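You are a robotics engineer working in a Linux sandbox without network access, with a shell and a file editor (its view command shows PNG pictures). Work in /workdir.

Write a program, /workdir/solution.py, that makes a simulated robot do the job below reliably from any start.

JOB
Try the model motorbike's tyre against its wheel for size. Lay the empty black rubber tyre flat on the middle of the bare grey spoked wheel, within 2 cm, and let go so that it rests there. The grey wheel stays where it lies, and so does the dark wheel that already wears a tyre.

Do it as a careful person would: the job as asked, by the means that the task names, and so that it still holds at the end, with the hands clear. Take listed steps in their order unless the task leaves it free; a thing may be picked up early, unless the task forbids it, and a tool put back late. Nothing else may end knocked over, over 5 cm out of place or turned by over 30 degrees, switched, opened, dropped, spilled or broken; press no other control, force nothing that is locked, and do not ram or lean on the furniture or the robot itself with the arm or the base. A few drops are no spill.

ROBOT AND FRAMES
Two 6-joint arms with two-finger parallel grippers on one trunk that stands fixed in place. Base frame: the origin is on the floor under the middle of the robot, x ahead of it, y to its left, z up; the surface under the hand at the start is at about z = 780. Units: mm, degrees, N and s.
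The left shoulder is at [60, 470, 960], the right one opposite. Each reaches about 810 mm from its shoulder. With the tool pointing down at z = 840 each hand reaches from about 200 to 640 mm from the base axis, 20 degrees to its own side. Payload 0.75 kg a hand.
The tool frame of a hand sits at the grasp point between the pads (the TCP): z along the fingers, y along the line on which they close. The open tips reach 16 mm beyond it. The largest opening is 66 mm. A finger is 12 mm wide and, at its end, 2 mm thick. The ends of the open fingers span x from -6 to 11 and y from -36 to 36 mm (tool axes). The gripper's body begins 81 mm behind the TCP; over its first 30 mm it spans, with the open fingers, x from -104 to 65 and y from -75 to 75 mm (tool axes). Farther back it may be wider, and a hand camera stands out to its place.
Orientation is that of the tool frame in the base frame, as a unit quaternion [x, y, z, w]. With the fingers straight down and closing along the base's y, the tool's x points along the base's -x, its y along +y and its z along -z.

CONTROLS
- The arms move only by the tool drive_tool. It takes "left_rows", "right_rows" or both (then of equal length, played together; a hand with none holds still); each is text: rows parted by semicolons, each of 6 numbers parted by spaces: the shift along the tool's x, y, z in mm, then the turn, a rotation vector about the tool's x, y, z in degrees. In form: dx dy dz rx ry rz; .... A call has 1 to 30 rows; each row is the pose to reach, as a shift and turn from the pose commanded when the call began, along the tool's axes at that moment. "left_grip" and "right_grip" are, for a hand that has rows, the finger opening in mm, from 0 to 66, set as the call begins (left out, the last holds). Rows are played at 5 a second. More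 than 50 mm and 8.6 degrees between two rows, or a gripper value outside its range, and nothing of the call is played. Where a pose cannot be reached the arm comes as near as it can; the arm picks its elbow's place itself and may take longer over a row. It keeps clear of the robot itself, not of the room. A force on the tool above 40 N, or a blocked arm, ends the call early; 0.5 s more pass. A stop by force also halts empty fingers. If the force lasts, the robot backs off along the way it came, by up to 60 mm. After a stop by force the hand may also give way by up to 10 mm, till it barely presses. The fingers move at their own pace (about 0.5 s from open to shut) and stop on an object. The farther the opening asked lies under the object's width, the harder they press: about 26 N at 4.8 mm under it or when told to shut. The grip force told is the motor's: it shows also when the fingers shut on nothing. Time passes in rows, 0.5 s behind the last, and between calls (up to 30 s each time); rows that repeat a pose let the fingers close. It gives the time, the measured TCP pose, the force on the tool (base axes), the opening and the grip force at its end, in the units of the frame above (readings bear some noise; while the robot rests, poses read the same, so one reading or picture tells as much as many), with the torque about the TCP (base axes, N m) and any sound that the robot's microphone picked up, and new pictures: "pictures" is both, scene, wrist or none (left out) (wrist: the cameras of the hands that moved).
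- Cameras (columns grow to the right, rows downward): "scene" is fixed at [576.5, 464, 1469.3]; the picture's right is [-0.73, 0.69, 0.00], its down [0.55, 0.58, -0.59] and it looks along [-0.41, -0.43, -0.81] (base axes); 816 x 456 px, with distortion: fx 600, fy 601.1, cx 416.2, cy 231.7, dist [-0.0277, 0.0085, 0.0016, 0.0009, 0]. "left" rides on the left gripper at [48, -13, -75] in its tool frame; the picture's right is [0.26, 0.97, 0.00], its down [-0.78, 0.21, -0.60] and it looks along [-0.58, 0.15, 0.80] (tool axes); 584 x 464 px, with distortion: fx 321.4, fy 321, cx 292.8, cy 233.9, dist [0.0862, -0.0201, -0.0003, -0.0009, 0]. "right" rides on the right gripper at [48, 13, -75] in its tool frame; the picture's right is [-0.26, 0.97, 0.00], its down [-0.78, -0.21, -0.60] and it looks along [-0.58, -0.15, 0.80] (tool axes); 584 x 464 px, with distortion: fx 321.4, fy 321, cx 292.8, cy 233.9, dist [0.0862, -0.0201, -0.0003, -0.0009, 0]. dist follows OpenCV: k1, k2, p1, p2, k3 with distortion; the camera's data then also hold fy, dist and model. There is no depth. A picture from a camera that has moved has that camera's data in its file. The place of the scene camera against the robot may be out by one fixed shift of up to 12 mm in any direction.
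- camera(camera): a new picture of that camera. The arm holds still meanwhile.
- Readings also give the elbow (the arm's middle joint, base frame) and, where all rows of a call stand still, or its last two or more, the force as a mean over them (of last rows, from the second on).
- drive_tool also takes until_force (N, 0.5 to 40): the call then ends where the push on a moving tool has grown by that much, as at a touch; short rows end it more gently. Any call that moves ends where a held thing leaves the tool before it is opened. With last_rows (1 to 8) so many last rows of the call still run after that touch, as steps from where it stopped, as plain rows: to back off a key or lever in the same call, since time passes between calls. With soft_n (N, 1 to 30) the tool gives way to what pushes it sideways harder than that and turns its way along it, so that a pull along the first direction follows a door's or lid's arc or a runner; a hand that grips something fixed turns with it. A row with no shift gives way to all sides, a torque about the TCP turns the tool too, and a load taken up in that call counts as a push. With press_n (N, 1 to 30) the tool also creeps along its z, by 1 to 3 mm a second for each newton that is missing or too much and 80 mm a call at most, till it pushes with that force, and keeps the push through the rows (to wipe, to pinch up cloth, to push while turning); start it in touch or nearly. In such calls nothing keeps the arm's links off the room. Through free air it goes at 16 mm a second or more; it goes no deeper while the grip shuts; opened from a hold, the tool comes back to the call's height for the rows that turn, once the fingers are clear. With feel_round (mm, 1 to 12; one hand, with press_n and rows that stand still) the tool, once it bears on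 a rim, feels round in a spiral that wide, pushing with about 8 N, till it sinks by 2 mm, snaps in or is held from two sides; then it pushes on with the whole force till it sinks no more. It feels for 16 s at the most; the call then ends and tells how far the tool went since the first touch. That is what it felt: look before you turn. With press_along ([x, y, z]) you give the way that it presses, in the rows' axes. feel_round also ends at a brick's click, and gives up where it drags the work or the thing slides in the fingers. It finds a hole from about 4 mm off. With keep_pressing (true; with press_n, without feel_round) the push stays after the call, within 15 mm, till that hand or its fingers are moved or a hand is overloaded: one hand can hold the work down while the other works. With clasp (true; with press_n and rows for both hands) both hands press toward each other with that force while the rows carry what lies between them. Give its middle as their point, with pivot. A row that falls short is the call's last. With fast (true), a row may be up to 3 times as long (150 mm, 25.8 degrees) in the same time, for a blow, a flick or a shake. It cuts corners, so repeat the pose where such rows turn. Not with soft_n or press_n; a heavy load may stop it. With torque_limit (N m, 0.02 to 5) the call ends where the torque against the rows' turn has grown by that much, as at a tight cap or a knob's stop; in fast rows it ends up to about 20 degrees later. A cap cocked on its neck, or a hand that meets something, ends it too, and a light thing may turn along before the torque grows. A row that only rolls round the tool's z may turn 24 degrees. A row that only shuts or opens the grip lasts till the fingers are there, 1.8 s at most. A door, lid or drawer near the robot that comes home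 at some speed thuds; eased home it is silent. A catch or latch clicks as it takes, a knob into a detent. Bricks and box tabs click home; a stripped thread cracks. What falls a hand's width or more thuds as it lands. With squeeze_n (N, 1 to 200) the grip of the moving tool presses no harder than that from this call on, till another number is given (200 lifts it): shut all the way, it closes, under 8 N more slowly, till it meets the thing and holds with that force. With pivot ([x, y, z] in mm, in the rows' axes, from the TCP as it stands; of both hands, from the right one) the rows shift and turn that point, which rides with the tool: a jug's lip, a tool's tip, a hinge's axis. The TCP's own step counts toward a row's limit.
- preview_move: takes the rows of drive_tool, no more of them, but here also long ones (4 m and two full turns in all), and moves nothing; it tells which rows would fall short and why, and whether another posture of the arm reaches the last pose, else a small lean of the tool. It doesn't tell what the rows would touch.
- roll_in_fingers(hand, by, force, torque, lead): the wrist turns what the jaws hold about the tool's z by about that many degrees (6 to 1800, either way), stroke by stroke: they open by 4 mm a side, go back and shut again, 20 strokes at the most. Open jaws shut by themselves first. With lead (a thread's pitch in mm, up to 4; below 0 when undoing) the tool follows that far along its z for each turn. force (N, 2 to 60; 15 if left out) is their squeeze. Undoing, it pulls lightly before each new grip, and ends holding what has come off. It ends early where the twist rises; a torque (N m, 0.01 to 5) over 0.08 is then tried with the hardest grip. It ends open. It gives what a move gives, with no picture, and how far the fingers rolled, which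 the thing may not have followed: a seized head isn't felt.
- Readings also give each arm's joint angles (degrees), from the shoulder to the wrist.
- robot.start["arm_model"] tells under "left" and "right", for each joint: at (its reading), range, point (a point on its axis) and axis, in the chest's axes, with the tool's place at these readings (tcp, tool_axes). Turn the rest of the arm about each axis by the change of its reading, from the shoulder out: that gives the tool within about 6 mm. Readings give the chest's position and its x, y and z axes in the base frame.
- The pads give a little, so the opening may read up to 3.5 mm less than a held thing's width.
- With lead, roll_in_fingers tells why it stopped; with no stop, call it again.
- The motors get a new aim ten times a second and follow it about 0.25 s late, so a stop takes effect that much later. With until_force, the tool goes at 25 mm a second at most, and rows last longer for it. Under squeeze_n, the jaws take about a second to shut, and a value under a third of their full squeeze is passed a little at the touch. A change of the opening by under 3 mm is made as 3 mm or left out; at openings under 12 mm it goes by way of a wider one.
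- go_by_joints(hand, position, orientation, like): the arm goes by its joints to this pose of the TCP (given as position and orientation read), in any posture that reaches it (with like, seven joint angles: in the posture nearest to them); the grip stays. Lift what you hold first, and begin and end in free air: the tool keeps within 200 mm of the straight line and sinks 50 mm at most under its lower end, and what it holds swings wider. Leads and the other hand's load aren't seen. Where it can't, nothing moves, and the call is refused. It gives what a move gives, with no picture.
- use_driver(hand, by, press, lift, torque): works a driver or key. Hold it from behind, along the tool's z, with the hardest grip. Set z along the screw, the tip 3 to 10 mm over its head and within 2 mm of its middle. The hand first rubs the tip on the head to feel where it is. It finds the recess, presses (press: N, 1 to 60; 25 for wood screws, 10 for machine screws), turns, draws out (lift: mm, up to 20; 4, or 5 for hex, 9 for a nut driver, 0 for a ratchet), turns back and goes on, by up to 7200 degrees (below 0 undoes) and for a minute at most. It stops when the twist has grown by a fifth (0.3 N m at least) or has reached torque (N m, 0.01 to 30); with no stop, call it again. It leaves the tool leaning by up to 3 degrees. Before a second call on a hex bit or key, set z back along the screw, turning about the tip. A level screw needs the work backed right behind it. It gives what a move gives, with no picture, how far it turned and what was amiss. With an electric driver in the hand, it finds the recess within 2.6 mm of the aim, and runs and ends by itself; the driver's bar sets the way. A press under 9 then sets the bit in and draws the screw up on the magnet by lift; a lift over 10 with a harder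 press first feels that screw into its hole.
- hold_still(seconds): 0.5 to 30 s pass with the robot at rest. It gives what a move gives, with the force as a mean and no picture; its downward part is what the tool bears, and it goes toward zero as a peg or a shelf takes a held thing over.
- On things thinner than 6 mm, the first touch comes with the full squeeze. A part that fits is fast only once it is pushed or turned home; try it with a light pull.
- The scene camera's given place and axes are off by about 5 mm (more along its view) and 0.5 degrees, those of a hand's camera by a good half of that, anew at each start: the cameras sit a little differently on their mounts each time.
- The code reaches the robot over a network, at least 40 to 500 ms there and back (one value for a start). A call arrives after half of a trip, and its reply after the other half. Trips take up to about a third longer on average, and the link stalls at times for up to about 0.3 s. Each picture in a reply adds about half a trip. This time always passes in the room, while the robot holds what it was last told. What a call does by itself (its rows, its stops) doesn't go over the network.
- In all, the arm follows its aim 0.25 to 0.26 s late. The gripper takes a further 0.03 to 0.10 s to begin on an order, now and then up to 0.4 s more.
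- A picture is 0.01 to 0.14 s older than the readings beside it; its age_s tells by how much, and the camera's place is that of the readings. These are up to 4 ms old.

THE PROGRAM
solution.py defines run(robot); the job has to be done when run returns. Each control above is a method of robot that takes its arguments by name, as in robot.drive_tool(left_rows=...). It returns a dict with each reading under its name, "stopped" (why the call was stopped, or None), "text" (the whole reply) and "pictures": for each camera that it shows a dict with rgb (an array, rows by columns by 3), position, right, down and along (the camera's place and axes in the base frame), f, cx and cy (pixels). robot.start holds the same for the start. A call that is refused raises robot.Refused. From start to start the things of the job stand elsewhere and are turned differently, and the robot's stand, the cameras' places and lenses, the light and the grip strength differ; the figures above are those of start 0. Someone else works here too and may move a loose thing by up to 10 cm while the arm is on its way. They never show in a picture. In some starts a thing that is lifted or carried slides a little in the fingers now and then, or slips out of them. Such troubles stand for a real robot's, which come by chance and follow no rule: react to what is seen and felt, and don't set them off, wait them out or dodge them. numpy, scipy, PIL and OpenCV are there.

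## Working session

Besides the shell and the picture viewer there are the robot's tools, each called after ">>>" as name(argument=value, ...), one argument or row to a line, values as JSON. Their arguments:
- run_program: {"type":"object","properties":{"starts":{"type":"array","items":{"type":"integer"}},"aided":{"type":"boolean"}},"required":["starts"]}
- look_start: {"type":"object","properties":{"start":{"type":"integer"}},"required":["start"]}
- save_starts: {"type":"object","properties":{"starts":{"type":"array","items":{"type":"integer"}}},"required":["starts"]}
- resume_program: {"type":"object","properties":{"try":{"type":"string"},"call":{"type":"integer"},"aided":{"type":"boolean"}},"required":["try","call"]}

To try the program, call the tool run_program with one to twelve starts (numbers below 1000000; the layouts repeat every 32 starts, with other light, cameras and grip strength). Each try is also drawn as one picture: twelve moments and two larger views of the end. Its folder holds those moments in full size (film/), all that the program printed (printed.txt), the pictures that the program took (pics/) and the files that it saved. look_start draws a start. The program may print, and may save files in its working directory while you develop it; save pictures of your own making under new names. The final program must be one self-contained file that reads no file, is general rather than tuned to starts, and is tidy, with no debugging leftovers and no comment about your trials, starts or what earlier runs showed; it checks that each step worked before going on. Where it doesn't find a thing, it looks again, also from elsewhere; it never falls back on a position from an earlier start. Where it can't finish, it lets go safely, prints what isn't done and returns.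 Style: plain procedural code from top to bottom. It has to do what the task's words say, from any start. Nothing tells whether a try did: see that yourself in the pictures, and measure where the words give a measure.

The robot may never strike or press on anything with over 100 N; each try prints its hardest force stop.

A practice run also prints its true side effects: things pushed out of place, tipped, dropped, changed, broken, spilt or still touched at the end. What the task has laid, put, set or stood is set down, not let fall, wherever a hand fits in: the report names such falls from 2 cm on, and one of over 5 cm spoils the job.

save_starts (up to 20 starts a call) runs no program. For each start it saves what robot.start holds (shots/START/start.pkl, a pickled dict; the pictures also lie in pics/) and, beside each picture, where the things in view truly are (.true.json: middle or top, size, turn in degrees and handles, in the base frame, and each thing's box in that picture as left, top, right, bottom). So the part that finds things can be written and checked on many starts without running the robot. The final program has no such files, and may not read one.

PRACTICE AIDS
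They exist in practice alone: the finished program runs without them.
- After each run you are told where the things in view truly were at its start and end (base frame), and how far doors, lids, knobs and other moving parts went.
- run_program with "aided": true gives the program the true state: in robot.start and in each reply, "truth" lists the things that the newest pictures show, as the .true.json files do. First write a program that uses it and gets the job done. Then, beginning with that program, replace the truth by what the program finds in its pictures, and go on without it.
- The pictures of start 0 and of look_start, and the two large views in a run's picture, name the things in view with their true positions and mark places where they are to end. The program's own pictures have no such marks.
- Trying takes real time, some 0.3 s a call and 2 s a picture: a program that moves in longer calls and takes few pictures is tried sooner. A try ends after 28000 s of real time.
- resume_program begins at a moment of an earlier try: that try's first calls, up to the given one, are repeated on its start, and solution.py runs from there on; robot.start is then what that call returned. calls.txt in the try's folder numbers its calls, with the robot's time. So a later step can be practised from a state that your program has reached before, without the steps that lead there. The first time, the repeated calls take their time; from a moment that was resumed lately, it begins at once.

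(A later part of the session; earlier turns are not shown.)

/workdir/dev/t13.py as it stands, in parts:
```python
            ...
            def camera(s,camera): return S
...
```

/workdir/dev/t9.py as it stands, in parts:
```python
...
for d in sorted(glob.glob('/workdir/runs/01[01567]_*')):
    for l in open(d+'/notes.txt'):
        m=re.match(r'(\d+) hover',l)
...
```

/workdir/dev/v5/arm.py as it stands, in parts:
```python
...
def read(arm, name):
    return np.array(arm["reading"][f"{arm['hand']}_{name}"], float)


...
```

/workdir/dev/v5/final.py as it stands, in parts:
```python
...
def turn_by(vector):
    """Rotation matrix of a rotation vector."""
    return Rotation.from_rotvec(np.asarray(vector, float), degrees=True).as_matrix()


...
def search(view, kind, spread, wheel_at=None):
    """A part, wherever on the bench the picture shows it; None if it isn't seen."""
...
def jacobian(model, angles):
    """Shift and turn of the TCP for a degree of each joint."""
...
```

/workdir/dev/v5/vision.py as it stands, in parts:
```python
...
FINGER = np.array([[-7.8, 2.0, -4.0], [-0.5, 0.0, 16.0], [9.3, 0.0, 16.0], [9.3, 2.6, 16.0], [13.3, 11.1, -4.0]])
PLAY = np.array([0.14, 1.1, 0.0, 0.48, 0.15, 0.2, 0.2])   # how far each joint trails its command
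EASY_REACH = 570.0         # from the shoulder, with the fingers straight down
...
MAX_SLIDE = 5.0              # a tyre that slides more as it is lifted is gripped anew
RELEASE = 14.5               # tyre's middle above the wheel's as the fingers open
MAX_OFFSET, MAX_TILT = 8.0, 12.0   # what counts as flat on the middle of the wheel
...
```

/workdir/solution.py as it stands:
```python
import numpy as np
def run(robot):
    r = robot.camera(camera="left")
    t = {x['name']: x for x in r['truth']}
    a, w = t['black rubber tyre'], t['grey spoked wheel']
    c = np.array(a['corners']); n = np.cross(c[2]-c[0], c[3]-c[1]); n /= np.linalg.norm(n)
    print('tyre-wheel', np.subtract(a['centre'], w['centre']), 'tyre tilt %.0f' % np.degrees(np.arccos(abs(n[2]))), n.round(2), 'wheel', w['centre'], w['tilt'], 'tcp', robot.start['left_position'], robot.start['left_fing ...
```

>>> resume_program(
  try="022_start16428",
  call=24,
  aided=true,
)

```text
start 16428: the program ran to its end; ended at 38 s after 1 calls; force stops 0; side effects: none; picture: runs/026_start16428/film.png
truly, at the start (base frame, mm): black rubber tyre middle [440.0, 250.0, 787.0]; grey spoked wheel middle [376.0, 50.0, 787.0], turned 159.0 degrees; grey model engine middle [438.0, -147.0, 793.0], turned -90.0 degrees; timer dial middle [575.0, -185.0, 828.0], turned to 0.0 degrees (shut 0.0, open 355.0); kitchen timer middle [575.0, -185.0, 797.0], turned -90.0 degrees; black computer mouse middle [630.0, -69.0, 801.0], turned -87.0 degrees; left mouse button middle [653.0, -50.0, 810.0], turned to -0.0 degrees (shut 0.0, open 2.0); right mouse button middle [656.0, -85.0, 810.0], turned to -0.0 degrees (shut 0.0, open 2.0); scroll wheel middle [662.0, -68.0, 802.0], turned to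 0.0 degrees (shut 0.0, open 360.0); steel tweezers middle [654.0, 112.0, 788.0], turned 43.0 degrees; tweezer leg middle [652.0, 102.0, 788.0], turned to -0.0 degrees (shut 0.0, open 6.0); tiny black bracket middle [642.0, 168.0, 785.0], turned -85.0 degrees; instruction sheet middle [657.0, 175.0, 783.0], its own corners [[502.0, 268.0, 780.0], [517.0, 61.0, 780.0], [811.0, 82.0, 783.0], [797.0, 289.0, 784.0]], 100% lying open
truly, at the end (base frame, mm): black rubber tyre middle [382.0, 44.0, 798.0]; grey spoked wheel middle [375.0, 50.0, 787.0], turned 159.0 degrees; grey model engine middle [438.0, -147.0, 793.0], turned -90.0 degrees; steel tweezers middle [654.0, 112.0, 788.0], turned 43.0 degrees; tweezer leg middle [652.0, 102.0, 788.0], turned to -0.0 degrees (shut 0.0, open 6.0); black computer mouse middle [630.0, -69.0, 801.0], turned -87.0 degrees; left mouse button middle [653.0, -50.0, 810.0], turned to -0.0 degrees (shut 0.0, open 2.0); timer dial middle [575.0, -185.0, 828.0], turned to 0.0 degrees (shut 0.0, open 355.0); instruction sheet middle [657.0, 175.0, 783.0], its own corners [[502.0, 268.0, 780.0], [517.0, 61.0, 780.0], [811.0, 82.0, 783.0], [797.0, 289.0, 784.0]], 100% lying open; right mouse button middle [656.0, -85.0, 810.0], turned to -0.0 degrees (shut 0.0, open 2.0); scroll wheel middle [662.0, -68.0, 802.0], turned to 0.0 degrees (shut 0.0, open 360.0); kitchen timer middle [575.0, -185.0, 797.0], turned -90.0 degrees; pencil middle [600.0, -425.0, 784.0], turned -2.0 degrees; steel parts dish middle [595.0, -305.0, 801.0], turned -90.0 degrees; blue sprue nippers middle [759.0, -31.0, 787.0], turned -90.0 degrees; curved black tubing middle [761.0, 121.0, 784.0]
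truly, parts that move: timer dial turns from 0 (shut) to 355 (open) degrees: 0 at the start, 0 to 0 on the way, 0 at the end; left mouse button turns from 0 (shut) to 2 (open) degrees: -0 at the start, -0 to -0 on the way, -0 at the end; right mouse button turns from 0 (shut) to 2 (open) degrees: -0 at the start, -0 to -0 on the way, -0 at the end; scroll wheel turns from 0 (shut) to 360 (open) degrees: 0 at the start, 0 to 0 on the way, 0 at the end; tweezer leg turns from 0 (shut) to 6 (open) degrees: -0 at the start, -0 to -0 on the way, -0 at the end
tyre-wheel [ 7. -6. 11.] tyre tilt 8 [ 0.11 -0.09  0.99] wheel [375.0, 50.0, 787.0] 0 tcp [374.0, 66.5, 907.7] 66.0 [3.8, -4.4, -6.2]
```

```bash
cd /workdir/runs; python3 - <<'E'
import glob,re,ast,numpy as np
rows=[]
for f in sorted(glob.glob('0*_start*/notes.txt')):
    if int(f[:3])<14: continue
    src=open(f.replace('notes.txt','solution.py')).read()
    sp=re.search(r'WIDE, NARROW, SPREAD = ([^#\n]*)',src).group(1).strip()
    L=open(f).read().split('\n'); rel=None; inh=None
    for l in L:
        l=l.strip()
        if l.startswith('inhand'): inh=l[7:]
        if l.startswith('RELEASE (') : rel=ast.literal_eval(l[8:]); ih=inh
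        elif l.startswith('OPENED (') and rel: op=ast.literal_eval(l[7:])
        elif l.startswith('RISEN (') and rel:
            ri=ast.literal_eval(l[6:])
            print(f[:16].ljust(16),sp[-4:],'rel',[int(x) for x in rel[0]],rel[2],'w',rel[5],'| open',[int(x) for x in op[0]],op[2],'| risen',[int(x) for x in ri[0]],ri[2],'| shift %.1f'%np.hypot(*(np.subtract(ri[0],rel[0])[:2])),ih[:32]); rel=None
E
```

```text
016_start64/note 41.0 rel [-11, 8, 13] 5 w 0 | open [-10, 9, 11] 13 | risen [-11, 10, 10] 15 | shift 2.0 [ 0.1  0.3 -4.8] [-3.7  0.8] 38.
016_start64/note 41.0 rel [15, 18, 12] 5 w 0 | open [14, 17, 8] 20 | risen [13, 18, 8] 21 | shift 2.0 [ 0.5 -0.3 -6.2] [-4.1  0.6] 38.
016_start64/note 41.0 rel [22, -21, 22] 4 w 0 | open [27, -26, 7] 18 | risen [27, -26, 7] 17 | shift 7.1 [-1.3  2.2  4.3] [1.2 0.7] 38.6
016_start64/note 41.0 rel [-29, -33, 16] 2 w 0 | open [-35, -34, 5] 13 | risen [-35, -34, 5] 13 | shift 6.1 [-1.4  1.5 -3.2] [-0.6 -1.4] 39.
016_start64/note 41.0 rel [1, 2, 12] 5 w 4 | open [2, 1, 12] 4 | risen [2, 1, 12] 4 | shift 1.4 [-0.   0.7 -3.7] [-3.1 -2.9] 38.
016_start65/note 41.0 rel [-13, -10, 15] 2 w 0 | open [-16, -9, 9] 20 | risen [-17, -10, 9] 22 | shift 4.0 [ 1.9 -0.3 -2.2] [-4.8 -0.1] 38.
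016_start65/note 41.0 rel [-16, 22, 17] 1 w 0 | open [-14, 16, 8] 21 | risen [-14, 16, 8] 21 | shift 6.3 [ 1.3 -0.  -3.8] [-1.5 -1.2] 38.
016_start65/note 41.0 rel [25, 23, 17] 1 w 0 | open [24, 25, 7] 18 | risen [24, 25, 7] 18 | shift 2.2 [-2.2  0.2 -1.4] [-2.1 -0.5] 39.
016_start65/note 41.0 rel [-6, -43, 34] 1 w 0 | open [7, -74, 0] 0 | risen [7, -74, 0] 0 | shift 33.6 [-0.9  0.2 -1.6] [ 2.1 -2.4] 38.
016_start65/note 41.0 rel [-1, 0, 15] 1 w 0 | open [2, -3, 12] 4 | risen [2, -4, 12] 4 | shift 5.0 [ 0.6 -0.3 -1.8] [-3.4 -0.5] 38.
017_start64/note 41.0 rel [26, -22, 16] 3 w 0 | open [28, -26, 7] 16 | risen [28, -26, 7] 17 | shift 4.5 [ 0.8  0.7 -3.7] [-2.1  1. ] 38.
017_start64/note 41.0 rel [14, -13, 14] 0 w 0 | open [15, -15, 8] 21 | risen [15, -15, 8] 21 | shift 2.2 [-0.4  0.5 -1. ] [-6.9 -1.7] 39.
017_start64/note 41.0 rel [2, -1, 13] 0 w 0 | open [3, -4, 12] 5 | risen [2, -3, 12] 4 | shift 2.0 [ 1.3  0.9 -3.2] [-6.2 -1.3] 38.
017_start65/note 41.0 rel [-1, 1, 10] 1 w 1 | open [-1, -2, 12] 4 | risen [-1, -2, 12] 4 | shift 3.0 [-1.5 -0.9 -5.6] [-7.3 -1.5] 38.
017_start65/note 41.0 rel [-1, -1, 15] 4 w 0 | open [-1, -4, 12] 4 | risen [-1, -4, 12] 5 | shift 3.0 [ 2.1 -0.3 -2. ] [-1.7 -0.2] 38.
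017_start65/note 41.0 rel [1, -2, 16] 3 w 0 | open [4, -5, 12] 6 | risen [4, -5, 12] 6 | shift 4.2 [-0.1 -0.3 -3.7] [-2.4 -3.8] 38.
017_start66/note 41.0 rel [-2, -1, 15] 3 w 0 | open [-1, -2, 12] 4 | risen [-1, -2, 12] 4 | shift 1.4 [ 1.4  0.6 -0.4] [-1.2 -0.8] 39.
017_start67/note 41.0 rel [1, -1, 26] 11 w 0 | open [11, -10, 10] 14 | risen [12, -12, 10] 16 | shift 15.6 [ 0.4  0.1 -4. ] [-4.8 -2.7] 38.
017_start67/note 41.0 rel [1, -1, 13] 3 w 0 | open [1, -1, 12] 4 | risen [1, -1, 12] 4 | shift 0.0 [ 0.3 -1.8 -5.2] [-28.   -0.4] 3
018_start96/note 41.0 rel [13, -12, 14] 1 w 0 | open [16, -15, 8] 21 | risen [16, -15, 8] 21 | shift 4.2 [ 0.   0.1 -3.3] [-0.4 -1.9] 37.
018_start96/note 41.0 rel [1, 14, 11] 6 w 7 | open [-3, 17, 10] 20 | risen [-4, 17, 9] 15 | shift 5.8 [-2.2  0.4 -4.9] [-12.2  -1.2] 3
018_start96/note 41.0 rel [-1, -1, 14] 2 w 0 | open [-1, 1, 12] 3 | risen [0, 1, 12] 3 | shift 2.2 [ 1.3  0.4 -1.7] [-2.5 -1.5] 37.
018_start98/note 41.0 rel [1, -2, 13] 7 w 2 | open [1, -1, 12] 4 | risen [1, -1, 12] 4 | shift 1.0 [-1.   0.1 -2.6] [-9.3  1.3] 38.
018_start99/note 41.0 rel [1, 0, 24] 15 w 0 | open [4, -4, 12] 5 | risen [4, -4, 12] 6 | shift 5.0 [ 1.8  0.3 -3.1] [-4.6 -1.4] 38.
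020_start138/not 41.0 rel [-2, 2, 16] 2 w 0 | open [-5, 3, 12] 6 | risen [-5, 3, 12] 6 | shift 3.2 [-4.5  0.7 -0.9] [-6.3  0.2] 37.
020_start147/not 41.0 rel [0, 1, 16] 1 w 0 | open [1, -1, 12] 3 | risen [1, -1, 12] 3 | shift 2.2 [ 1.4  0.4 -1.3] [-3.2 -2.1] 38.
023_start13065/n 41.0 rel [-1, 0, 12] 7 w 11 | open [-2, 0, 12] 4 | risen [-2, 0, 12] 4 | shift 1.0 [3.3 0.6 1.4] [6.7 9.7] 39.0
023_start14186/n 41.0 rel [0, -1, 15] 3 w 0 | open [1, -3, 12] 4 | risen [1, -2, 12] 4 | shift 1.4 [ 1.  -0.6 -3.9] [-5.6 -1.6] 38.
023_start16428/n 41.0 rel [0, 1, 14] 1 w 0 | open [2, 0, 12] 4 | risen [2, 0, 12] 4 | shift 2.2 [ 1.5 -0.2 -2.7] [-4.4 -0.1] 38.
023_start28/note 41.0 rel [0, 0, 15] 3 w 0 | open [2, -2, 12] 4 | risen [2, -2, 12] 4 | shift 2.8 [ 1.6  0.4 -2.7] [-2.8 -0.5] 38.
023_start5218/no 41.0 rel [-1, 0, 16] 4 w 0 | open [2, -3, 12] 4 | risen [2, -3, 12] 4 | shift 4.2 [-0.6  0.3 -1.8] [ 2.  -3.8] 38.
```

```bash
cd /workdir; cat > dev/rel_test.py <<'E'
import numpy as np
def show(robot, tag):
    r = robot.camera(camera="left")
    t = {x['name']: x for x in r['truth']}
    a, w = t['black rubber tyre'], t['grey spoked wheel']
    c = np.array(a['corners']); n = np.cross(c[2]-c[0], c[3]-c[1]); n /= np.linalg.norm(n)
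    print(tag, np.subtract(a['centre'], w['centre']), 'tilt %.0f' % np.degrees(np.arccos(abs(n[2]))), 'wheel', w['centre'], w['tilt'])
def run(robot):
    for g in STEPS:
        r = robot.drive_tool(left_rows="0 0 0 0 0 0", left_grip=g)
        show(robot, '%g -> %.1f' % (g, r['left_finger_gap']))
E
(echo "STEPS=[38,35,32,29,26,16]"; cat dev/rel_test.py) > solution.py
```

```text
(no output)
```

>>> resume_program(
  try="022_start16428",
  call=21,
  aided=true,
)

```text
start 16428: the program ran to its end; ended at 45 s after 12 calls; force stops 0; side effects: none; picture: runs/027_start16428/film.png
truly, at the start (base frame, mm): black rubber tyre middle [440.0, 250.0, 787.0]; grey spoked wheel middle [376.0, 50.0, 787.0], turned 159.0 degrees; grey model engine middle [438.0, -147.0, 793.0], turned -90.0 degrees; timer dial middle [575.0, -185.0, 828.0], turned to 0.0 degrees (shut 0.0, open 355.0); kitchen timer middle [575.0, -185.0, 797.0], turned -90.0 degrees; black computer mouse middle [630.0, -69.0, 801.0], turned -87.0 degrees; left mouse button middle [653.0, -50.0, 810.0], turned to -0.0 degrees (shut 0.0, open 2.0); right mouse button middle [656.0, -85.0, 810.0], turned to -0.0 degrees (shut 0.0, open 2.0); scroll wheel middle [662.0, -68.0, 802.0], turned to 0.0 degrees (shut 0.0, open 360.0); steel tweezers middle [654.0, 112.0, 788.0], turned 43.0 degrees; tweezer leg middle [652.0, 102.0, 788.0], turned to -0.0 degrees (shut 0.0, open 6.0); tiny black bracket middle [642.0, 168.0, 785.0], turned -85.0 degrees; instruction sheet middle [657.0, 175.0, 783.0], its own corners [[502.0, 268.0, 780.0], [517.0, 61.0, 780.0], [811.0, 82.0, 783.0], [797.0, 289.0, 784.0]], 100% lying open
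truly, at the end (base frame, mm): black rubber tyre middle [382.0, 42.0, 799.0]; grey spoked wheel middle [376.0, 48.0, 787.0], turned 156.0 degrees; grey model engine middle [438.0, -147.0, 793.0], turned -90.0 degrees; black computer mouse middle [630.0, -69.0, 801.0], turned -87.0 degrees; steel tweezers middle [654.0, 112.0, 788.0], turned 43.0 degrees; tweezer leg middle [652.0, 102.0, 788.0], turned to -0.0 degrees (shut 0.0, open 6.0); left mouse button middle [653.0, -50.0, 810.0], turned to -0.0 degrees (shut 0.0, open 2.0); timer dial middle [575.0, -185.0, 828.0], turned to 0.0 degrees (shut 0.0, open 355.0); kitchen timer middle [575.0, -185.0, 797.0], turned -90.0 degrees; right mouse button middle [656.0, -85.0, 810.0], turned to -0.0 degrees (shut 0.0, open 2.0); instruction sheet middle [657.0, 175.0, 783.0], its own corners [[502.0, 268.0, 780.0], [517.0, 61.0, 780.0], [811.0, 82.0, 783.0], [797.0, 289.0, 784.0]], 100% lying open; pencil middle [600.0, -425.0, 784.0], turned -2.0 degrees; curved black tubing middle [761.0, 121.0, 784.0]; steel parts dish middle [595.0, -305.0, 801.0], turned -90.0 degrees; grey engine plate middle [788.0, 136.0, 785.0], turned -90.0 degrees; magnifying glass middle [650.0, -550.0, 789.0], turned -20.0 degrees
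truly, parts that move: timer dial turns from 0 (shut) to 355 (open) degrees: 0 at the start, 0 to 0 on the way, 0 at the end; left mouse button turns from 0 (shut) to 2 (open) degrees: -0 at the start, -0 to -0 on the way, -0 at the end; right mouse button turns from 0 (shut) to 2 (open) degrees: -0 at the start, -0 to -0 on the way, -0 at the end; scroll wheel turns from 0 (shut) to 360 (open) degrees: 0 at the start, 0 to 0 on the way, 0 at the end; tweezer leg turns from 0 (shut) to 6 (open) degrees: -0 at the start, -0 to -0 on the way, -0 at the end
38 -> 36.7 [ 4. -3. 16.] tilt 2 wheel [375.0, 50.0, 787.0] 0
35 -> 34.2 [ 4. -3. 16.] tilt 2 wheel [375.0, 50.0, 787.0] 0
32 -> 30.4 [ 4. -3. 16.] tilt 2 wheel [375.0, 50.0, 787.0] 0
29 -> 27.0 [ 3. -2. 15.] tilt 7 wheel [376.0, 48.0, 787.0] 0
26 -> 26.3 [ 3. -2. 16.] tilt 8 wheel [376.0, 48.0, 787.0] 0
16 -> 16.2 [ 6. -6. 12.] tilt 8 wheel [376.0, 48.0, 787.0] 0
```

```bash
cd /workdir/runs; python3 - <<'E'
import glob,re,numpy as np
from collections import Counter
C=Counter()
for f in sorted(glob.glob('0*_start*/notes.txt')):
    if int(f[:3])<12: continue
    seq=[]
    for l in open(f).read().split('\n')+['x']:
        l=l.strip()
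        if l.startswith('miss'): seq.append(re.sub(r'\s+',' ',l[5:]))
        elif seq:
            C[len(seq)]+=1
            if len(seq)>=3: print(f[:15],' '.join(seq))
            seq=[]
print(C)
E
cat /workdir/dev/lag.py | head -50
```

```text
016_start64/not [-0.7 0.8 -0. ] [ 1.8 -2. 2.3] [-0.2 -0.6 -1. ]
016_start64/not [-0.2 -0.4 -0.6] [-1. 0.7 -2.2] [ 0.7 -0.4 -0.5]
017_start65/not [ 0.1 1.5 -0.6] [ 0.6 -0.9 4.9] [ 1.2 -1.4 3.7] [ 1.1 -1.5 2.5] [-0.2 -0.4 1.3]
017_start66/not [-1.7 2.8 -2. ] [ 3.3 -1.5 2. ] [-1.7 -0.1 -0.6]
017_start67/not [ 0.2 1.2 -2.3] [-1. -0.3 -2.3] [1.6 0.2 3.3] [ 0.7 -0.5 3. ]
018_start96/not [ 1. -0.9 3.5] [-0.2 0.1 -0.8] [-0.2 -0.4 0.3]
020_start138/no [ 0.4 -0.3 -4. ] [-0.1 0.1 -2.2] [-1. -0.3 0.4]
Counter({1: 140, 2: 20, 3: 5, 5: 1, 4: 1})
import pickle,sys,numpy as np
exec(open('vision.py').read()+open('arm.py').read())
np.set_printoptions(linewidth=200,suppress=True,precision=2,floatmode='fixed',sign=' ')
L=pickle.load(open(f'/workdir/runs/{sys.argv[1]}/log.pkl','rb'))
S=L[0][2]; M=S['arm_model']['left']
P=np.array(S['left_position']); R=Rotation.from_quat(S['left_orientation']).as_matrix()
q0=np.array(S['left_joint angles'])
for i,(n,kw,r) in enumerate(L[:int(sys.argv[2])]):
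    if n=='drive_tool' and 'left_rows' in kw:
        row=np.array(kw['left_rows'].split(';')[-1].split(),float)
        P=P+R@row[:3]; R=R@turn_by(row[3:])
    elif n!='hold_still': continue
    q=np.array(r['left_joint angles']); Rm=Rotation.from_quat(r['left_orientation']).as_matrix()
    d=np.r_[P-r['left_position'],Rotation.from_matrix(R@Rm.T).as_rotvec(degrees=True)]
    lag=np.linalg.pinv(jacobian(M,q),1e-3)@d
    print('%2d %5.1f'%(i,r['clock']),'dq',(q-q0)[[0,1,3,4,5,6]].round(1),'lag',lag[[0,1,3,4,5,6]],'cart',d[:3].round(1)); q0=q
if len(sys.argv)>3: print(np.array(M['point']),M['tcp'],M['range'])
```

```bash
cd /workdir; cat > solution.py <<'E'
def run(robot):
    s = robot.start
    print('tcp', s['left_position'], s['left_orientation'], 'q', s['left_joint angles'], 'F', s['left_contact_force'], s['stopped'])
    print([l for l in s['text'].split('\n') if not l.startswith(('left_','right_','chest','clock'))])
E
```

```text
(no output)
```

>>> resume_program(
  try="022_start13065",
  call=16,
)

```text
start 13065: the program ran to its end; ended at 27 s after 0 calls; force stops 0; side effects: tyre is still touched; picture: runs/028_start13065/film.png
truly, at the start (base frame, mm): black rubber tyre middle [440.0, 200.0, 787.0]; grey spoked wheel middle [376.0, 71.0, 787.0], turned 54.0 degrees; grey model engine middle [312.0, -92.0, 793.0], turned -90.0 degrees; wooden display base middle [610.0, 540.0, 789.0], turned -90.0 degrees; narrow sprue middle [698.0, 357.0, 787.0], turned -90.0 degrees; timer dial middle [575.0, -235.0, 828.0], turned to 0.0 degrees (shut 0.0, open 355.0); black computer mouse middle [630.0, -119.0, 801.0], turned -87.0 degrees; steel tweezers middle [654.0, 62.0, 788.0], turned 43.0 degrees; tiny black bracket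 middle [642.0, 118.0, 785.0], turned -85.0 degrees; tweezer leg middle [652.0, 52.0, 788.0], turned to -0.0 degrees (shut 0.0, open 6.0); kitchen timer middle [575.0, -235.0, 797.0], turned -90.0 degrees; instruction sheet middle [657.0, 125.0, 783.0], its own corners [[502.0, 218.0, 780.0], [517.0, 11.0, 780.0], [811.0, 32.0, 783.0], [797.0, 239.0, 784.0]], 100% lying open; left mouse button middle [653.0, -100.0, 810.0], turned to -0.0 degrees (shut 0.0, open 2.0); right mouse button middle [656.0, -135.0, 810.0], turned to -0.0 degrees (shut 0.0, open 2.0); scroll wheel middle [662.0, -118.0, 802.0], turned to 0.0 degrees (shut 0.0, open 360.0); wooden stirrer middle [557.0, 705.0, 781.0], turned -88.0 degrees
truly, at the end (base frame, mm): black rubber tyre middle [374.0, 76.0, 815.0]; grey spoked wheel middle [376.0, 71.0, 787.0], turned 54.0 degrees; grey model engine middle [312.0, -92.0, 793.0], turned -90.0 degrees; instruction sheet middle [657.0, 125.0, 783.0], its own corners [[502.0, 218.0, 780.0], [517.0, 11.0, 780.0], [811.0, 32.0, 783.0], [797.0, 239.0, 784.0]], 100% lying open; pencil middle [600.0, -475.0, 784.0], turned -2.0 degrees; steel parts dish middle [595.0, -355.0, 801.0], turned -90.0 degrees; narrow sprue middle [698.0, 357.0, 787.0], turned -90.0 degrees; magnifying glass middle [650.0, -600.0, 789.0], turned -20.0 degrees
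truly, parts that move: timer dial turns from 0 (shut) to 355 (open) degrees: 0 at the start, 0 to 0 on the way, 0 at the end; tweezer leg turns from 0 (shut) to 6 (open) degrees: -0 at the start, -0 to -0 on the way, -0 at the end; left mouse button turns from 0 (shut) to 2 (open) degrees: -0 at the start, -0 to -0 on the way, -0 at the end; right mouse button turns from 0 (shut) to 2 (open) degrees: -0 at the start, -0 to -0 on the way, -0 at the end; scroll wheel turns from 0 (shut) to 360 (open) degrees: 0 at the start, 0 to 0 on the way, 0 at the end
tcp [375.3, 60.3, 829.3] [0.438, 0.896, 0.073, -0.009] q [55.1, 44.6, 0.0, 65.9, -7.1, 74.7, 5.1] F [14.6, -21.3, -4.0] None
["left joints allow a turn about the tool's z of: [180.0, -170.0]"]
```

>>> resume_program(
  try="022_start13065",
  call=17,
)

```text
start 13065: the program ran to its end; ended at 29 s after 0 calls; force stops 0; side effects: tyre is still touched; picture: runs/029_start13065/film.png
truly, at the start (base frame, mm): black rubber tyre middle [440.0, 200.0, 787.0]; grey spoked wheel middle [376.0, 71.0, 787.0], turned 54.0 degrees; grey model engine middle [312.0, -92.0, 793.0], turned -90.0 degrees; wooden display base middle [610.0, 540.0, 789.0], turned -90.0 degrees; narrow sprue middle [698.0, 357.0, 787.0], turned -90.0 degrees; timer dial middle [575.0, -235.0, 828.0], turned to 0.0 degrees (shut 0.0, open 355.0); black computer mouse middle [630.0, -119.0, 801.0], turned -87.0 degrees; steel tweezers middle [654.0, 62.0, 788.0], turned 43.0 degrees; tiny black bracket middle [642.0, 118.0, 785.0], turned -85.0 degrees; tweezer leg middle [652.0, 52.0, 788.0], turned to -0.0 degrees (shut 0.0, open 6.0); kitchen timer middle [575.0, -235.0, 797.0], turned -90.0 degrees; instruction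 sheet middle [657.0, 125.0, 783.0], its own corners [[502.0, 218.0, 780.0], [517.0, 11.0, 780.0], [811.0, 32.0, 783.0], [797.0, 239.0, 784.0]], 100% lying open; left mouse button middle [653.0, -100.0, 810.0], turned to -0.0 degrees (shut 0.0, open 2.0); right mouse button middle [656.0, -135.0, 810.0], turned to -0.0 degrees (shut 0.0, open 2.0); scroll wheel middle [662.0, -118.0, 802.0], turned to 0.0 degrees (shut 0.0, open 360.0); wooden stirrer middle [557.0, 705.0, 781.0], turned -88.0 degrees
truly, at the end (base frame, mm): black rubber tyre middle [376.0, 73.0, 824.0]; grey spoked wheel middle [376.0, 71.0, 787.0], turned 54.0 degrees; grey model engine middle [312.0, -92.0, 793.0], turned -90.0 degrees; steel tweezers middle [654.0, 62.0, 788.0], turned 43.0 degrees; tweezer leg middle [652.0, 52.0, 788.0], turned to -0.0 degrees (shut 0.0, open 6.0); instruction sheet middle [657.0, 125.0, 783.0], its own corners [[502.0, 218.0, 780.0], [517.0, 11.0, 780.0], [811.0, 32.0, 783.0], [797.0, 239.0, 784.0]], 100% lying open; pencil middle [600.0, -475.0, 784.0], turned -2.0 degrees; steel parts dish middle [595.0, -355.0, 801.0], turned -90.0 degrees; magnifying glass middle [650.0, -600.0, 789.0], turned -20.0 degrees
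truly, parts that move: timer dial turns from 0 (shut) to 355 (open) degrees: 0 at the start, 0 to 0 on the way, 0 at the end; tweezer leg turns from 0 (shut) to 6 (open) degrees: -0 at the start, -0 to -0 on the way, -0 at the end; left mouse button turns from 0 (shut) to 2 (open) degrees: -0 at the start, -0 to -0 on the way, -0 at the end; right mouse button turns from 0 (shut) to 2 (open) degrees: -0 at the start, -0 to -0 on the way, -0 at the end; scroll wheel turns from 0 (shut) to 360 (open) degrees: 0 at the start, 0 to 0 on the way, 0 at the end
tcp [377.4, 57.1, 838.9] [0.438, 0.896, 0.071, -0.008] q [55.0, 44.5, 0.0, 64.1, -6.9, 76.3, 4.8] F [-0.3, -1.9, -6.0] None
["left joints allow a turn about the tool's z of: [180.0, -170.0]"]
```

>>> resume_program(
  try="022_start13065",
  call=18,
)

```text
start 13065: the program ran to its end; ended at 30 s after 0 calls; force stops 0; side effects: tyre is still touched; picture: runs/030_start13065/film.png
truly, at the start (base frame, mm): black rubber tyre middle [440.0, 200.0, 787.0]; grey spoked wheel middle [376.0, 71.0, 787.0], turned 54.0 degrees; grey model engine middle [312.0, -92.0, 793.0], turned -90.0 degrees; wooden display base middle [610.0, 540.0, 789.0], turned -90.0 degrees; narrow sprue middle [698.0, 357.0, 787.0], turned -90.0 degrees; timer dial middle [575.0, -235.0, 828.0], turned to 0.0 degrees (shut 0.0, open 355.0); black computer mouse middle [630.0, -119.0, 801.0], turned -87.0 degrees; steel tweezers middle [654.0, 62.0, 788.0], turned 43.0 degrees; tiny black bracket middle [642.0, 118.0, 785.0], turned -85.0 degrees; tweezer leg middle [652.0, 52.0, 788.0], turned to -0.0 degrees (shut 0.0, open 6.0); kitchen timer middle [575.0, -235.0, 797.0], turned -90.0 degrees; instruction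 sheet middle [657.0, 125.0, 783.0], its own corners [[502.0, 218.0, 780.0], [517.0, 11.0, 780.0], [811.0, 32.0, 783.0], [797.0, 239.0, 784.0]], 100% lying open; left mouse button middle [653.0, -100.0, 810.0], turned to -0.0 degrees (shut 0.0, open 2.0); right mouse button middle [656.0, -135.0, 810.0], turned to -0.0 degrees (shut 0.0, open 2.0); scroll wheel middle [662.0, -118.0, 802.0], turned to 0.0 degrees (shut 0.0, open 360.0); wooden stirrer middle [557.0, 705.0, 781.0], turned -88.0 degrees
truly, at the end (base frame, mm): black rubber tyre middle [374.0, 76.0, 816.0]; grey spoked wheel middle [376.0, 71.0, 787.0], turned 54.0 degrees; grey model engine middle [312.0, -92.0, 793.0], turned -90.0 degrees; steel tweezers middle [654.0, 62.0, 788.0], turned 43.0 degrees; tweezer leg middle [652.0, 52.0, 788.0], turned to -0.0 degrees (shut 0.0, open 6.0); instruction sheet middle [657.0, 125.0, 783.0], its own corners [[502.0, 218.0, 780.0], [517.0, 11.0, 780.0], [811.0, 32.0, 783.0], [797.0, 239.0, 784.0]], 100% lying open; pencil middle [600.0, -475.0, 784.0], turned -2.0 degrees; steel parts dish middle [595.0, -355.0, 801.0], turned -90.0 degrees; magnifying glass middle [650.0, -600.0, 789.0], turned -20.0 degrees
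truly, parts that move: timer dial turns from 0 (shut) to 355 (open) degrees: 0 at the start, 0 to 0 on the way, 0 at the end; tweezer leg turns from 0 (shut) to 6 (open) degrees: -0 at the start, -0 to -0 on the way, -0 at the end; left mouse button turns from 0 (shut) to 2 (open) degrees: -0 at the start, -0 to -0 on the way, -0 at the end; right mouse button turns from 0 (shut) to 2 (open) degrees: -0 at the start, -0 to -0 on the way, -0 at the end; scroll wheel turns from 0 (shut) to 360 (open) degrees: 0 at the start, 0 to 0 on the way, 0 at the end
tcp [375.6, 60.0, 830.5] [0.436, 0.897, 0.071, -0.009] q [55.0, 44.5, 0.0, 65.8, -6.9, 74.7, 5.1] F [10.4, -16.7, -1.2] None
["left joints allow a turn about the tool's z of: [180.0, -170.0]"]
```

>>> resume_program(
  try="022_start13065",
  call=19,
)

```text
start 13065: the program ran to its end; ended at 31 s after 0 calls; force stops 0; side effects: tyre is still touched; picture: runs/031_start13065/film.png
truly, at the start (base frame, mm): black rubber tyre middle [440.0, 200.0, 787.0]; grey spoked wheel middle [376.0, 71.0, 787.0], turned 54.0 degrees; grey model engine middle [312.0, -92.0, 793.0], turned -90.0 degrees; wooden display base middle [610.0, 540.0, 789.0], turned -90.0 degrees; narrow sprue middle [698.0, 357.0, 787.0], turned -90.0 degrees; timer dial middle [575.0, -235.0, 828.0], turned to 0.0 degrees (shut 0.0, open 355.0); black computer mouse middle [630.0, -119.0, 801.0], turned -87.0 degrees; steel tweezers middle [654.0, 62.0, 788.0], turned 43.0 degrees; tiny black bracket middle [642.0, 118.0, 785.0], turned -85.0 degrees; tweezer leg middle [652.0, 52.0, 788.0], turned to -0.0 degrees (shut 0.0, open 6.0); kitchen timer middle [575.0, -235.0, 797.0], turned -90.0 degrees; instruction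 sheet middle [657.0, 125.0, 783.0], its own corners [[502.0, 218.0, 780.0], [517.0, 11.0, 780.0], [811.0, 32.0, 783.0], [797.0, 239.0, 784.0]], 100% lying open; left mouse button middle [653.0, -100.0, 810.0], turned to -0.0 degrees (shut 0.0, open 2.0); right mouse button middle [656.0, -135.0, 810.0], turned to -0.0 degrees (shut 0.0, open 2.0); scroll wheel middle [662.0, -118.0, 802.0], turned to 0.0 degrees (shut 0.0, open 360.0); wooden stirrer middle [557.0, 705.0, 781.0], turned -88.0 degrees
truly, at the end (base frame, mm): black rubber tyre middle [377.0, 72.0, 826.0]; grey spoked wheel middle [376.0, 71.0, 787.0], turned 54.0 degrees; grey model engine middle [312.0, -92.0, 793.0], turned -90.0 degrees; steel tweezers middle [654.0, 62.0, 788.0], turned 43.0 degrees; tweezer leg middle [652.0, 52.0, 788.0], turned to -0.0 degrees (shut 0.0, open 6.0); instruction sheet middle [657.0, 125.0, 783.0], its own corners [[502.0, 218.0, 780.0], [517.0, 11.0, 780.0], [811.0, 32.0, 783.0], [797.0, 239.0, 784.0]], 100% lying open; pencil middle [600.0, -475.0, 784.0], turned -2.0 degrees; steel parts dish middle [595.0, -355.0, 801.0], turned -90.0 degrees; magnifying glass middle [650.0, -600.0, 789.0], turned -20.0 degrees
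truly, parts that move: timer dial turns from 0 (shut) to 355 (open) degrees: 0 at the start, 0 to 0 on the way, 0 at the end; tweezer leg turns from 0 (shut) to 6 (open) degrees: -0 at the start, -0 to -0 on the way, -0 at the end; left mouse button turns from 0 (shut) to 2 (open) degrees: -0 at the start, -0 to -0 on the way, -0 at the end; right mouse button turns from 0 (shut) to 2 (open) degrees: -0 at the start, -0 to -0 on the way, -0 at the end; scroll wheel turns from 0 (shut) to 360 (open) degrees: 0 at the start, 0 to 0 on the way, 0 at the end
tcp [378.8, 55.8, 840.4] [0.442, 0.894, 0.071, -0.004] q [55.0, 44.5, 0.0, 63.9, -7.1, 76.2, 4.4] F [-9.1, 12.7, -1.3] None
["left joints allow a turn about the tool's z of: [180.0, -170.0]"]
```

```bash
cd /workdir/dev; cat > lag2.py <<'E'
import pickle,sys,glob,numpy as np
src=open('final.py').read(); exec(src)
np.set_printoptions(linewidth=220,suppress=True,precision=2,floatmode='fixed',sign=' ')
data={}
for f in sorted(glob.glob('/workdir/runs/0*_start*/log.pkl')):
    if int(f.split('/')[3][:3])<9: continue
    L=pickle.load(open(f,'rb'))
    S=L[0][2]
    if 'arm_model' not in S: continue
    M=S['arm_model']['left']
    P=np.array(S['left_position']); R=Rotation.from_quat(S['left_orientation']).as_matrix()
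    q0=np.array(S['left_joint angles']); rec=[]
    for i,(n,kw,r) in enumerate(L):
        if n=='drive_tool' and 'left_rows' in kw:
            row=np.array(kw['left_rows'].split(';')[-1].split(),float)
            P=P+R@row[:3]; R=R@turn_by(row[3:])
        else: continue
        if r['stopped'] or 'short' in r['text']: break
        q=np.array(r['left_joint angles']); Rm=Rotation.from_quat(r['left_orientation']).as_matrix()
        d=np.r_[P-r['left_position'],Rotation.from_matrix(R@Rm.T).as_rotvec(degrees=True)]
        lag=np.linalg.pinv(jacobian(M,q),1e-3)@d
        if r['left_position'][2]<900: rec.append((q-q0,lag,r['left_finger_gap']))
        q0=q
    if len(rec)>5: data[f.split('/')[3]]=rec
pickle.dump(data,open('lags.pkl','wb'))
for k,rec in data.items():
    dq=np.array([r[0] for r in rec]); lag=np.array([r[1] for r in rec])
    out=[]
    for j in (0,1,3,5):
        up,dn=lag[dq[:,j]>0.3,j],lag[dq[:,j]<-0.3,j]
        out.append('j%d %5.2f(%4.2f)/%5.2f(%4.2f)'%(j,up.mean() if len(up) else np.nan,up.std() if len(up) else np.nan,dn.mean() if len(dn) else np.nan,dn.std() if len(dn) else np.nan))
    print(k.ljust(15),' '.join(out))
E
python3 lag2.py 2>&1 | tail -45
```

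```text
009_start8      j0  0.16(0.08)/-0.11(0.08) j1  0.35(0.13)/-1.99(0.06) j3  0.36(0.16)/-0.21(0.12) j5 -0.01(0.20)/-0.33(0.16)
010_start10     j0  0.21(0.09)/-0.12(0.11) j1 -0.10(0.36)/-2.57(0.29) j3  1.13(0.24)/ 0.28(0.79) j5 -0.44(0.54)/-0.65(0.38)
010_start11     j0  0.26(0.06)/-0.13(0.00) j1  0.44(0.19)/-1.86(0.06) j3  0.34(0.06)/-0.25(0.20) j5  0.02(0.15)/-0.26(0.12)
010_start12     j0  0.26(0.13)/-0.15(0.07) j1  0.49(0.14)/-1.95(0.24) j3  0.49(0.24)/-0.22(0.23) j5  0.04(0.20)/-0.35(0.26)
010_start13     j0  0.10(0.08)/-0.25(0.09) j1  0.32(0.19)/-2.21(0.23) j3  0.49(0.31)/-0.06(0.32) j5 -0.12(0.22)/-0.45(0.31)
010_start14     j0  0.09(0.09)/ 0.05(0.00) j1  0.41(0.27)/-2.09(0.00) j3  0.72(0.00)/-0.19(0.49) j5 -0.37(0.01)/-0.29(0.28)
010_start8      j0  0.18(0.08)/-0.18(0.07) j1  0.26(0.13)/-1.55(0.99) j3  0.33(0.36)/-0.21(0.18) j5 -0.03(0.17)/-0.48(0.27)
011_start14     j0  0.19(0.06)/  nan( nan) j1  0.36(0.19)/-2.22(0.04) j3  0.73(0.26)/-0.16(0.36) j5 -0.30(0.33)/-0.49(0.27)
011_start15     j0  0.21(0.05)/-0.17(0.08) j1  0.24(0.12)/-2.27(0.13) j3  0.61(0.24)/-0.06(0.18) j5 -0.21(0.20)/-0.41(0.26)
011_start16     j0  0.16(0.13)/-0.14(0.08) j1  0.21(0.12)/-2.09(0.07) j3  0.31(0.19)/-0.29(0.31) j5  0.08(0.21)/-0.44(0.23)
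011_start17     j0  0.14(0.10)/-0.02(0.00) j1  0.18(0.41)/-2.42(0.57) j3  0.70(0.10)/ 0.09(0.47) j5 -0.37(0.29)/-0.57(0.15)
011_start18     j0  0.16(0.06)/  nan( nan) j1  0.38(0.07)/-2.24(0.11) j3  0.41(0.18)/-0.24(0.27) j5 -0.20(0.09)/-0.31(0.26)
011_start19     j0  0.17(0.08)/-0.15(0.00) j1  0.25(0.35)/-2.30(0.42) j3  0.69(0.23)/ 0.24(0.78) j5 -0.41(0.43)/-0.44(0.15)
011_start8      j0  0.19(0.12)/-0.23(0.00) j1  0.21(0.10)/-2.09(0.10) j3  0.41(0.17)/-0.18(0.14) j5  0.08(0.13)/-0.48(0.16)
014_start14     j0  0.15(0.13)/-0.22(0.15) j1  0.45(0.16)/-1.84(0.24) j3  0.57(0.26)/-0.19(0.32) j5 -0.12(0.23)/-0.50(0.25)
014_start19     j0  0.15(0.11)/-0.21(0.08) j1  0.40(0.17)/-1.81(0.18) j3  0.61(0.30)/-0.20(0.26) j5 -0.05(0.29)/-0.48(0.28)
015_start32     j0  0.15(0.05)/-0.01(0.06) j1  0.22(0.18)/-2.12(0.28) j3  0.81(0.18)/-0.20(0.33) j5 -0.17(0.21)/-0.29(0.27)
015_start33     j0  0.19(0.07)/-0.04(0.01) j1  0.10(0.21)/-2.18(0.25) j3  0.47(0.20)/-0.29(0.22) j5 -0.07(0.25)/-0.44(0.24)
015_start34     j0  0.17(0.06)/-0.15(0.04) j1  0.59(0.16)/-1.89(0.01) j3  0.44(0.11)/-0.49(0.15) j5  0.19(0.03)/-0.36(0.15)
015_start35     j0  0.11(0.11)/ 0.08(0.00) j1  0.48(0.18)/-2.09(0.37) j3  0.44(0.45)/-0.56(0.29) j5  0.12(0.26)/-0.31(0.22)
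015_start36     j0  0.19(0.06)/-0.11(0.00) j1  0.27(0.13)/-2.02(0.06) j3  0.56(0.14)/-0.22(0.28) j5 -0.00(0.28)/-0.44(0.12)
015_start51     j0  0.24(0.05)/  nan( nan) j1  0.33(0.19)/-2.37(0.22) j3  0.45(0.36)/-0.01(0.37) j5 -0.44(0.20)/-0.45(0.23)
016_start64     j0  0.13(0.10)/-0.07(0.09) j1  0.21(0.13)/-2.04(0.22) j3  0.76(0.28)/-0.27(0.25) j5 -0.04(0.19)/-0.51(0.29)
016_start65     j0  0.16(0.13)/-0.13(0.12) j1  0.14(0.26)/-2.15(0.28) j3  0.49(0.38)/-0.38(0.35) j5  0.06(0.20)/-0.37(0.31)
017_start64     j0  0.19(0.08)/-0.07(0.07) j1  0.15(0.28)/-2.34(0.34) j3  0.92(0.45)/-0.07(0.53) j5 -0.27(0.34)/-0.57(0.33)
017_start65     j0  0.15(0.11)/-0.14(0.11) j1  0.22(0.34)/-2.08(0.34) j3  0.53(0.37)/-0.30(0.42) j5 -0.11(0.34)/-0.31(0.26)
017_start66     j0  0.20(0.10)/-0.12(0.03) j1  0.41(0.14)/-1.84(0.26) j3  0.49(0.34)/-0.25(0.19) j5  0.02(0.14)/-0.40(0.12)
017_start67     j0  0.09(0.10)/-0.16(0.16) j1  0.34(0.19)/-2.04(0.26) j3  0.41(0.34)/-0.27(0.36) j5 -0.22(0.32)/-0.43(0.32)
018_start96     j0  0.15(0.11)/-0.09(0.10) j1  0.33(0.20)/-1.98(0.53) j3  0.39(0.50)/-0.43(0.31) j5  0.05(0.27)/-0.31(0.32)
018_start97     j0  0.17(0.08)/-0.06(0.05) j1  0.19(0.24)/-2.12(0.65) j3  0.87(0.44)/-0.17(0.30) j5 -0.13(0.14)/-0.50(0.32)
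018_start98     j0  0.14(0.17)/-0.12(0.14) j1  0.49(0.17)/-1.74(0.25) j3  0.38(0.21)/-0.23(0.19) j5 -0.05(0.17)/-0.46(0.17)
018_start99     j0  0.13(0.09)/-0.17(0.04) j1  0.43(0.17)/-2.08(0.16) j3  0.45(0.09)/-0.22(0.27) j5 -0.30(0.17)/-0.32(0.19)
020_start138    j0  0.12(0.06)/-0.12(0.09) j1  0.32(0.25)/-2.20(0.37) j3  1.06(0.79)/-0.11(0.69) j5 -0.02(0.43)/-0.44(0.49)
020_start147    j0  0.17(0.06)/-0.12(0.11) j1  0.29(0.18)/-2.09(0.33) j3  0.48(0.25)/-0.26(0.29) j5 -0.06(0.24)/-0.21(0.22)
023_start13065  j0  0.15(0.07)/-0.19(0.00) j1  0.44(0.22)/-2.42(0.32) j3  0.57(0.18)/-0.12(0.34) j5  0.03(0.21)/-0.38(0.38)
023_start14186  j0  0.20(0.05)/  nan( nan) j1  0.19(0.30)/-2.28(0.40) j3  0.70(0.15)/ 0.21(0.52) j5 -0.49(0.32)/-0.47(0.19)
023_start16428  j0  0.20(0.02)/-0.15(0.00) j1  0.41(0.16)/-2.01(0.19) j3  0.51(0.49)/-0.44(0.22) j5  0.19(0.14)/-0.65(0.21)
023_start28     j0  0.11(0.06)/  nan( nan) j1  0.38(0.11)/-2.66(0.38) j3  0.60(0.04)/-0.16(0.42) j5 -0.23(0.28)/-0.26(0.16)
023_start5218   j0  0.32(0.14)/-0.07(0.17) j1  0.31(0.10)/-2.18(0.09) j3  0.53(0.32)/-0.34(0.14) j5  0.07(0.23)/-0.48(0.23)
```

```bash
cd /workdir/dev; python3 - <<'E'
import pickle,numpy as np
data=pickle.load(open('lags.pkl','rb'))
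for j in (0,1,3,4,5):
    out={}
    for k,rec in data.items():
        for a,b in zip(rec,rec[1:]):
            if np.abs(b[0]).max()>6: continue
            if abs(a[0][j])>0.25 and abs(b[0][j])>0.15:
                key=('rev' if a[0][j]*b[0][j]<0 else 'same', '+' if b[0][j]>0 else '-')
                out.setdefault(key,[]).append((b[1][j]-a[1][j])*np.sign(b[0][j])/2)
    print(j,' | '.join('%s%s n%d %.2f sd %.2f [%.2f %.2f]'%(*k,len(v),np.median(v),np.std(v),*np.percentile(v,[10,90])) for k,v in sorted(out.items())))
E
```

```text
0 rev+ n35 0.12 sd 0.06 [0.04 0.19] | rev- n49 0.13 sd 0.05 [0.07 0.21] | same+ n45 -0.03 sd 0.05 [-0.10 0.04] | same- n27 -0.06 sd 0.05 [-0.11 -0.01]
1 rev+ n69 1.14 sd 0.42 [0.06 1.23] | rev- n32 1.12 sd 0.37 [0.92 1.28] | same+ n276 -0.02 sd 0.10 [-0.15 0.09] | same- n28 -0.10 sd 0.18 [-0.18 0.04]
3 rev+ n140 0.40 sd 0.21 [0.22 0.66] | rev- n69 0.33 sd 0.20 [0.03 0.57] | same+ n169 -0.04 sd 0.21 [-0.22 0.23] | same- n33 -0.08 sd 0.14 [-0.32 0.04]
4 rev+ n102 0.10 sd 0.11 [-0.06 0.24] | rev- n88 0.07 sd 0.11 [-0.10 0.18] | same+ n74 -0.08 sd 0.14 [-0.20 0.14] | same- n58 -0.07 sd 0.12 [-0.18 0.10]
5 rev+ n78 0.10 sd 0.17 [-0.17 0.27] | rev- n76 0.20 sd 0.20 [0.01 0.44] | same+ n19 -0.11 sd 0.14 [-0.16 0.15] | same- n324 -0.02 sd 0.17 [-0.23 0.21]
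```

```bash
cd /workdir/dev; sed -i 's/^PLAY = np.array(\[0.14, 1.1, 0.0, 0.48, 0.15, 0.2, 0.2\])/PLAY = np.array([0.12, 1.13, 0.0, 0.36, 0.1, 0.15, 0.15])/; s/^RELEASE = 14.5/RELEASE = 13.5/' vision.py arm.py job.py; grep -n "^PLAY\|^RELEASE" vision.py arm.py job.py; cat vision.py arm.py job.py shim.py > ../solution.py
```

```text
vision.py:25:PLAY = np.array([0.12, 1.13, 0.0, 0.36, 0.1, 0.15, 0.15])   # how far each joint trails its command
vision.py:33:RELEASE = 13.5               # tyre's middle above the wheel's as the fingers open
```

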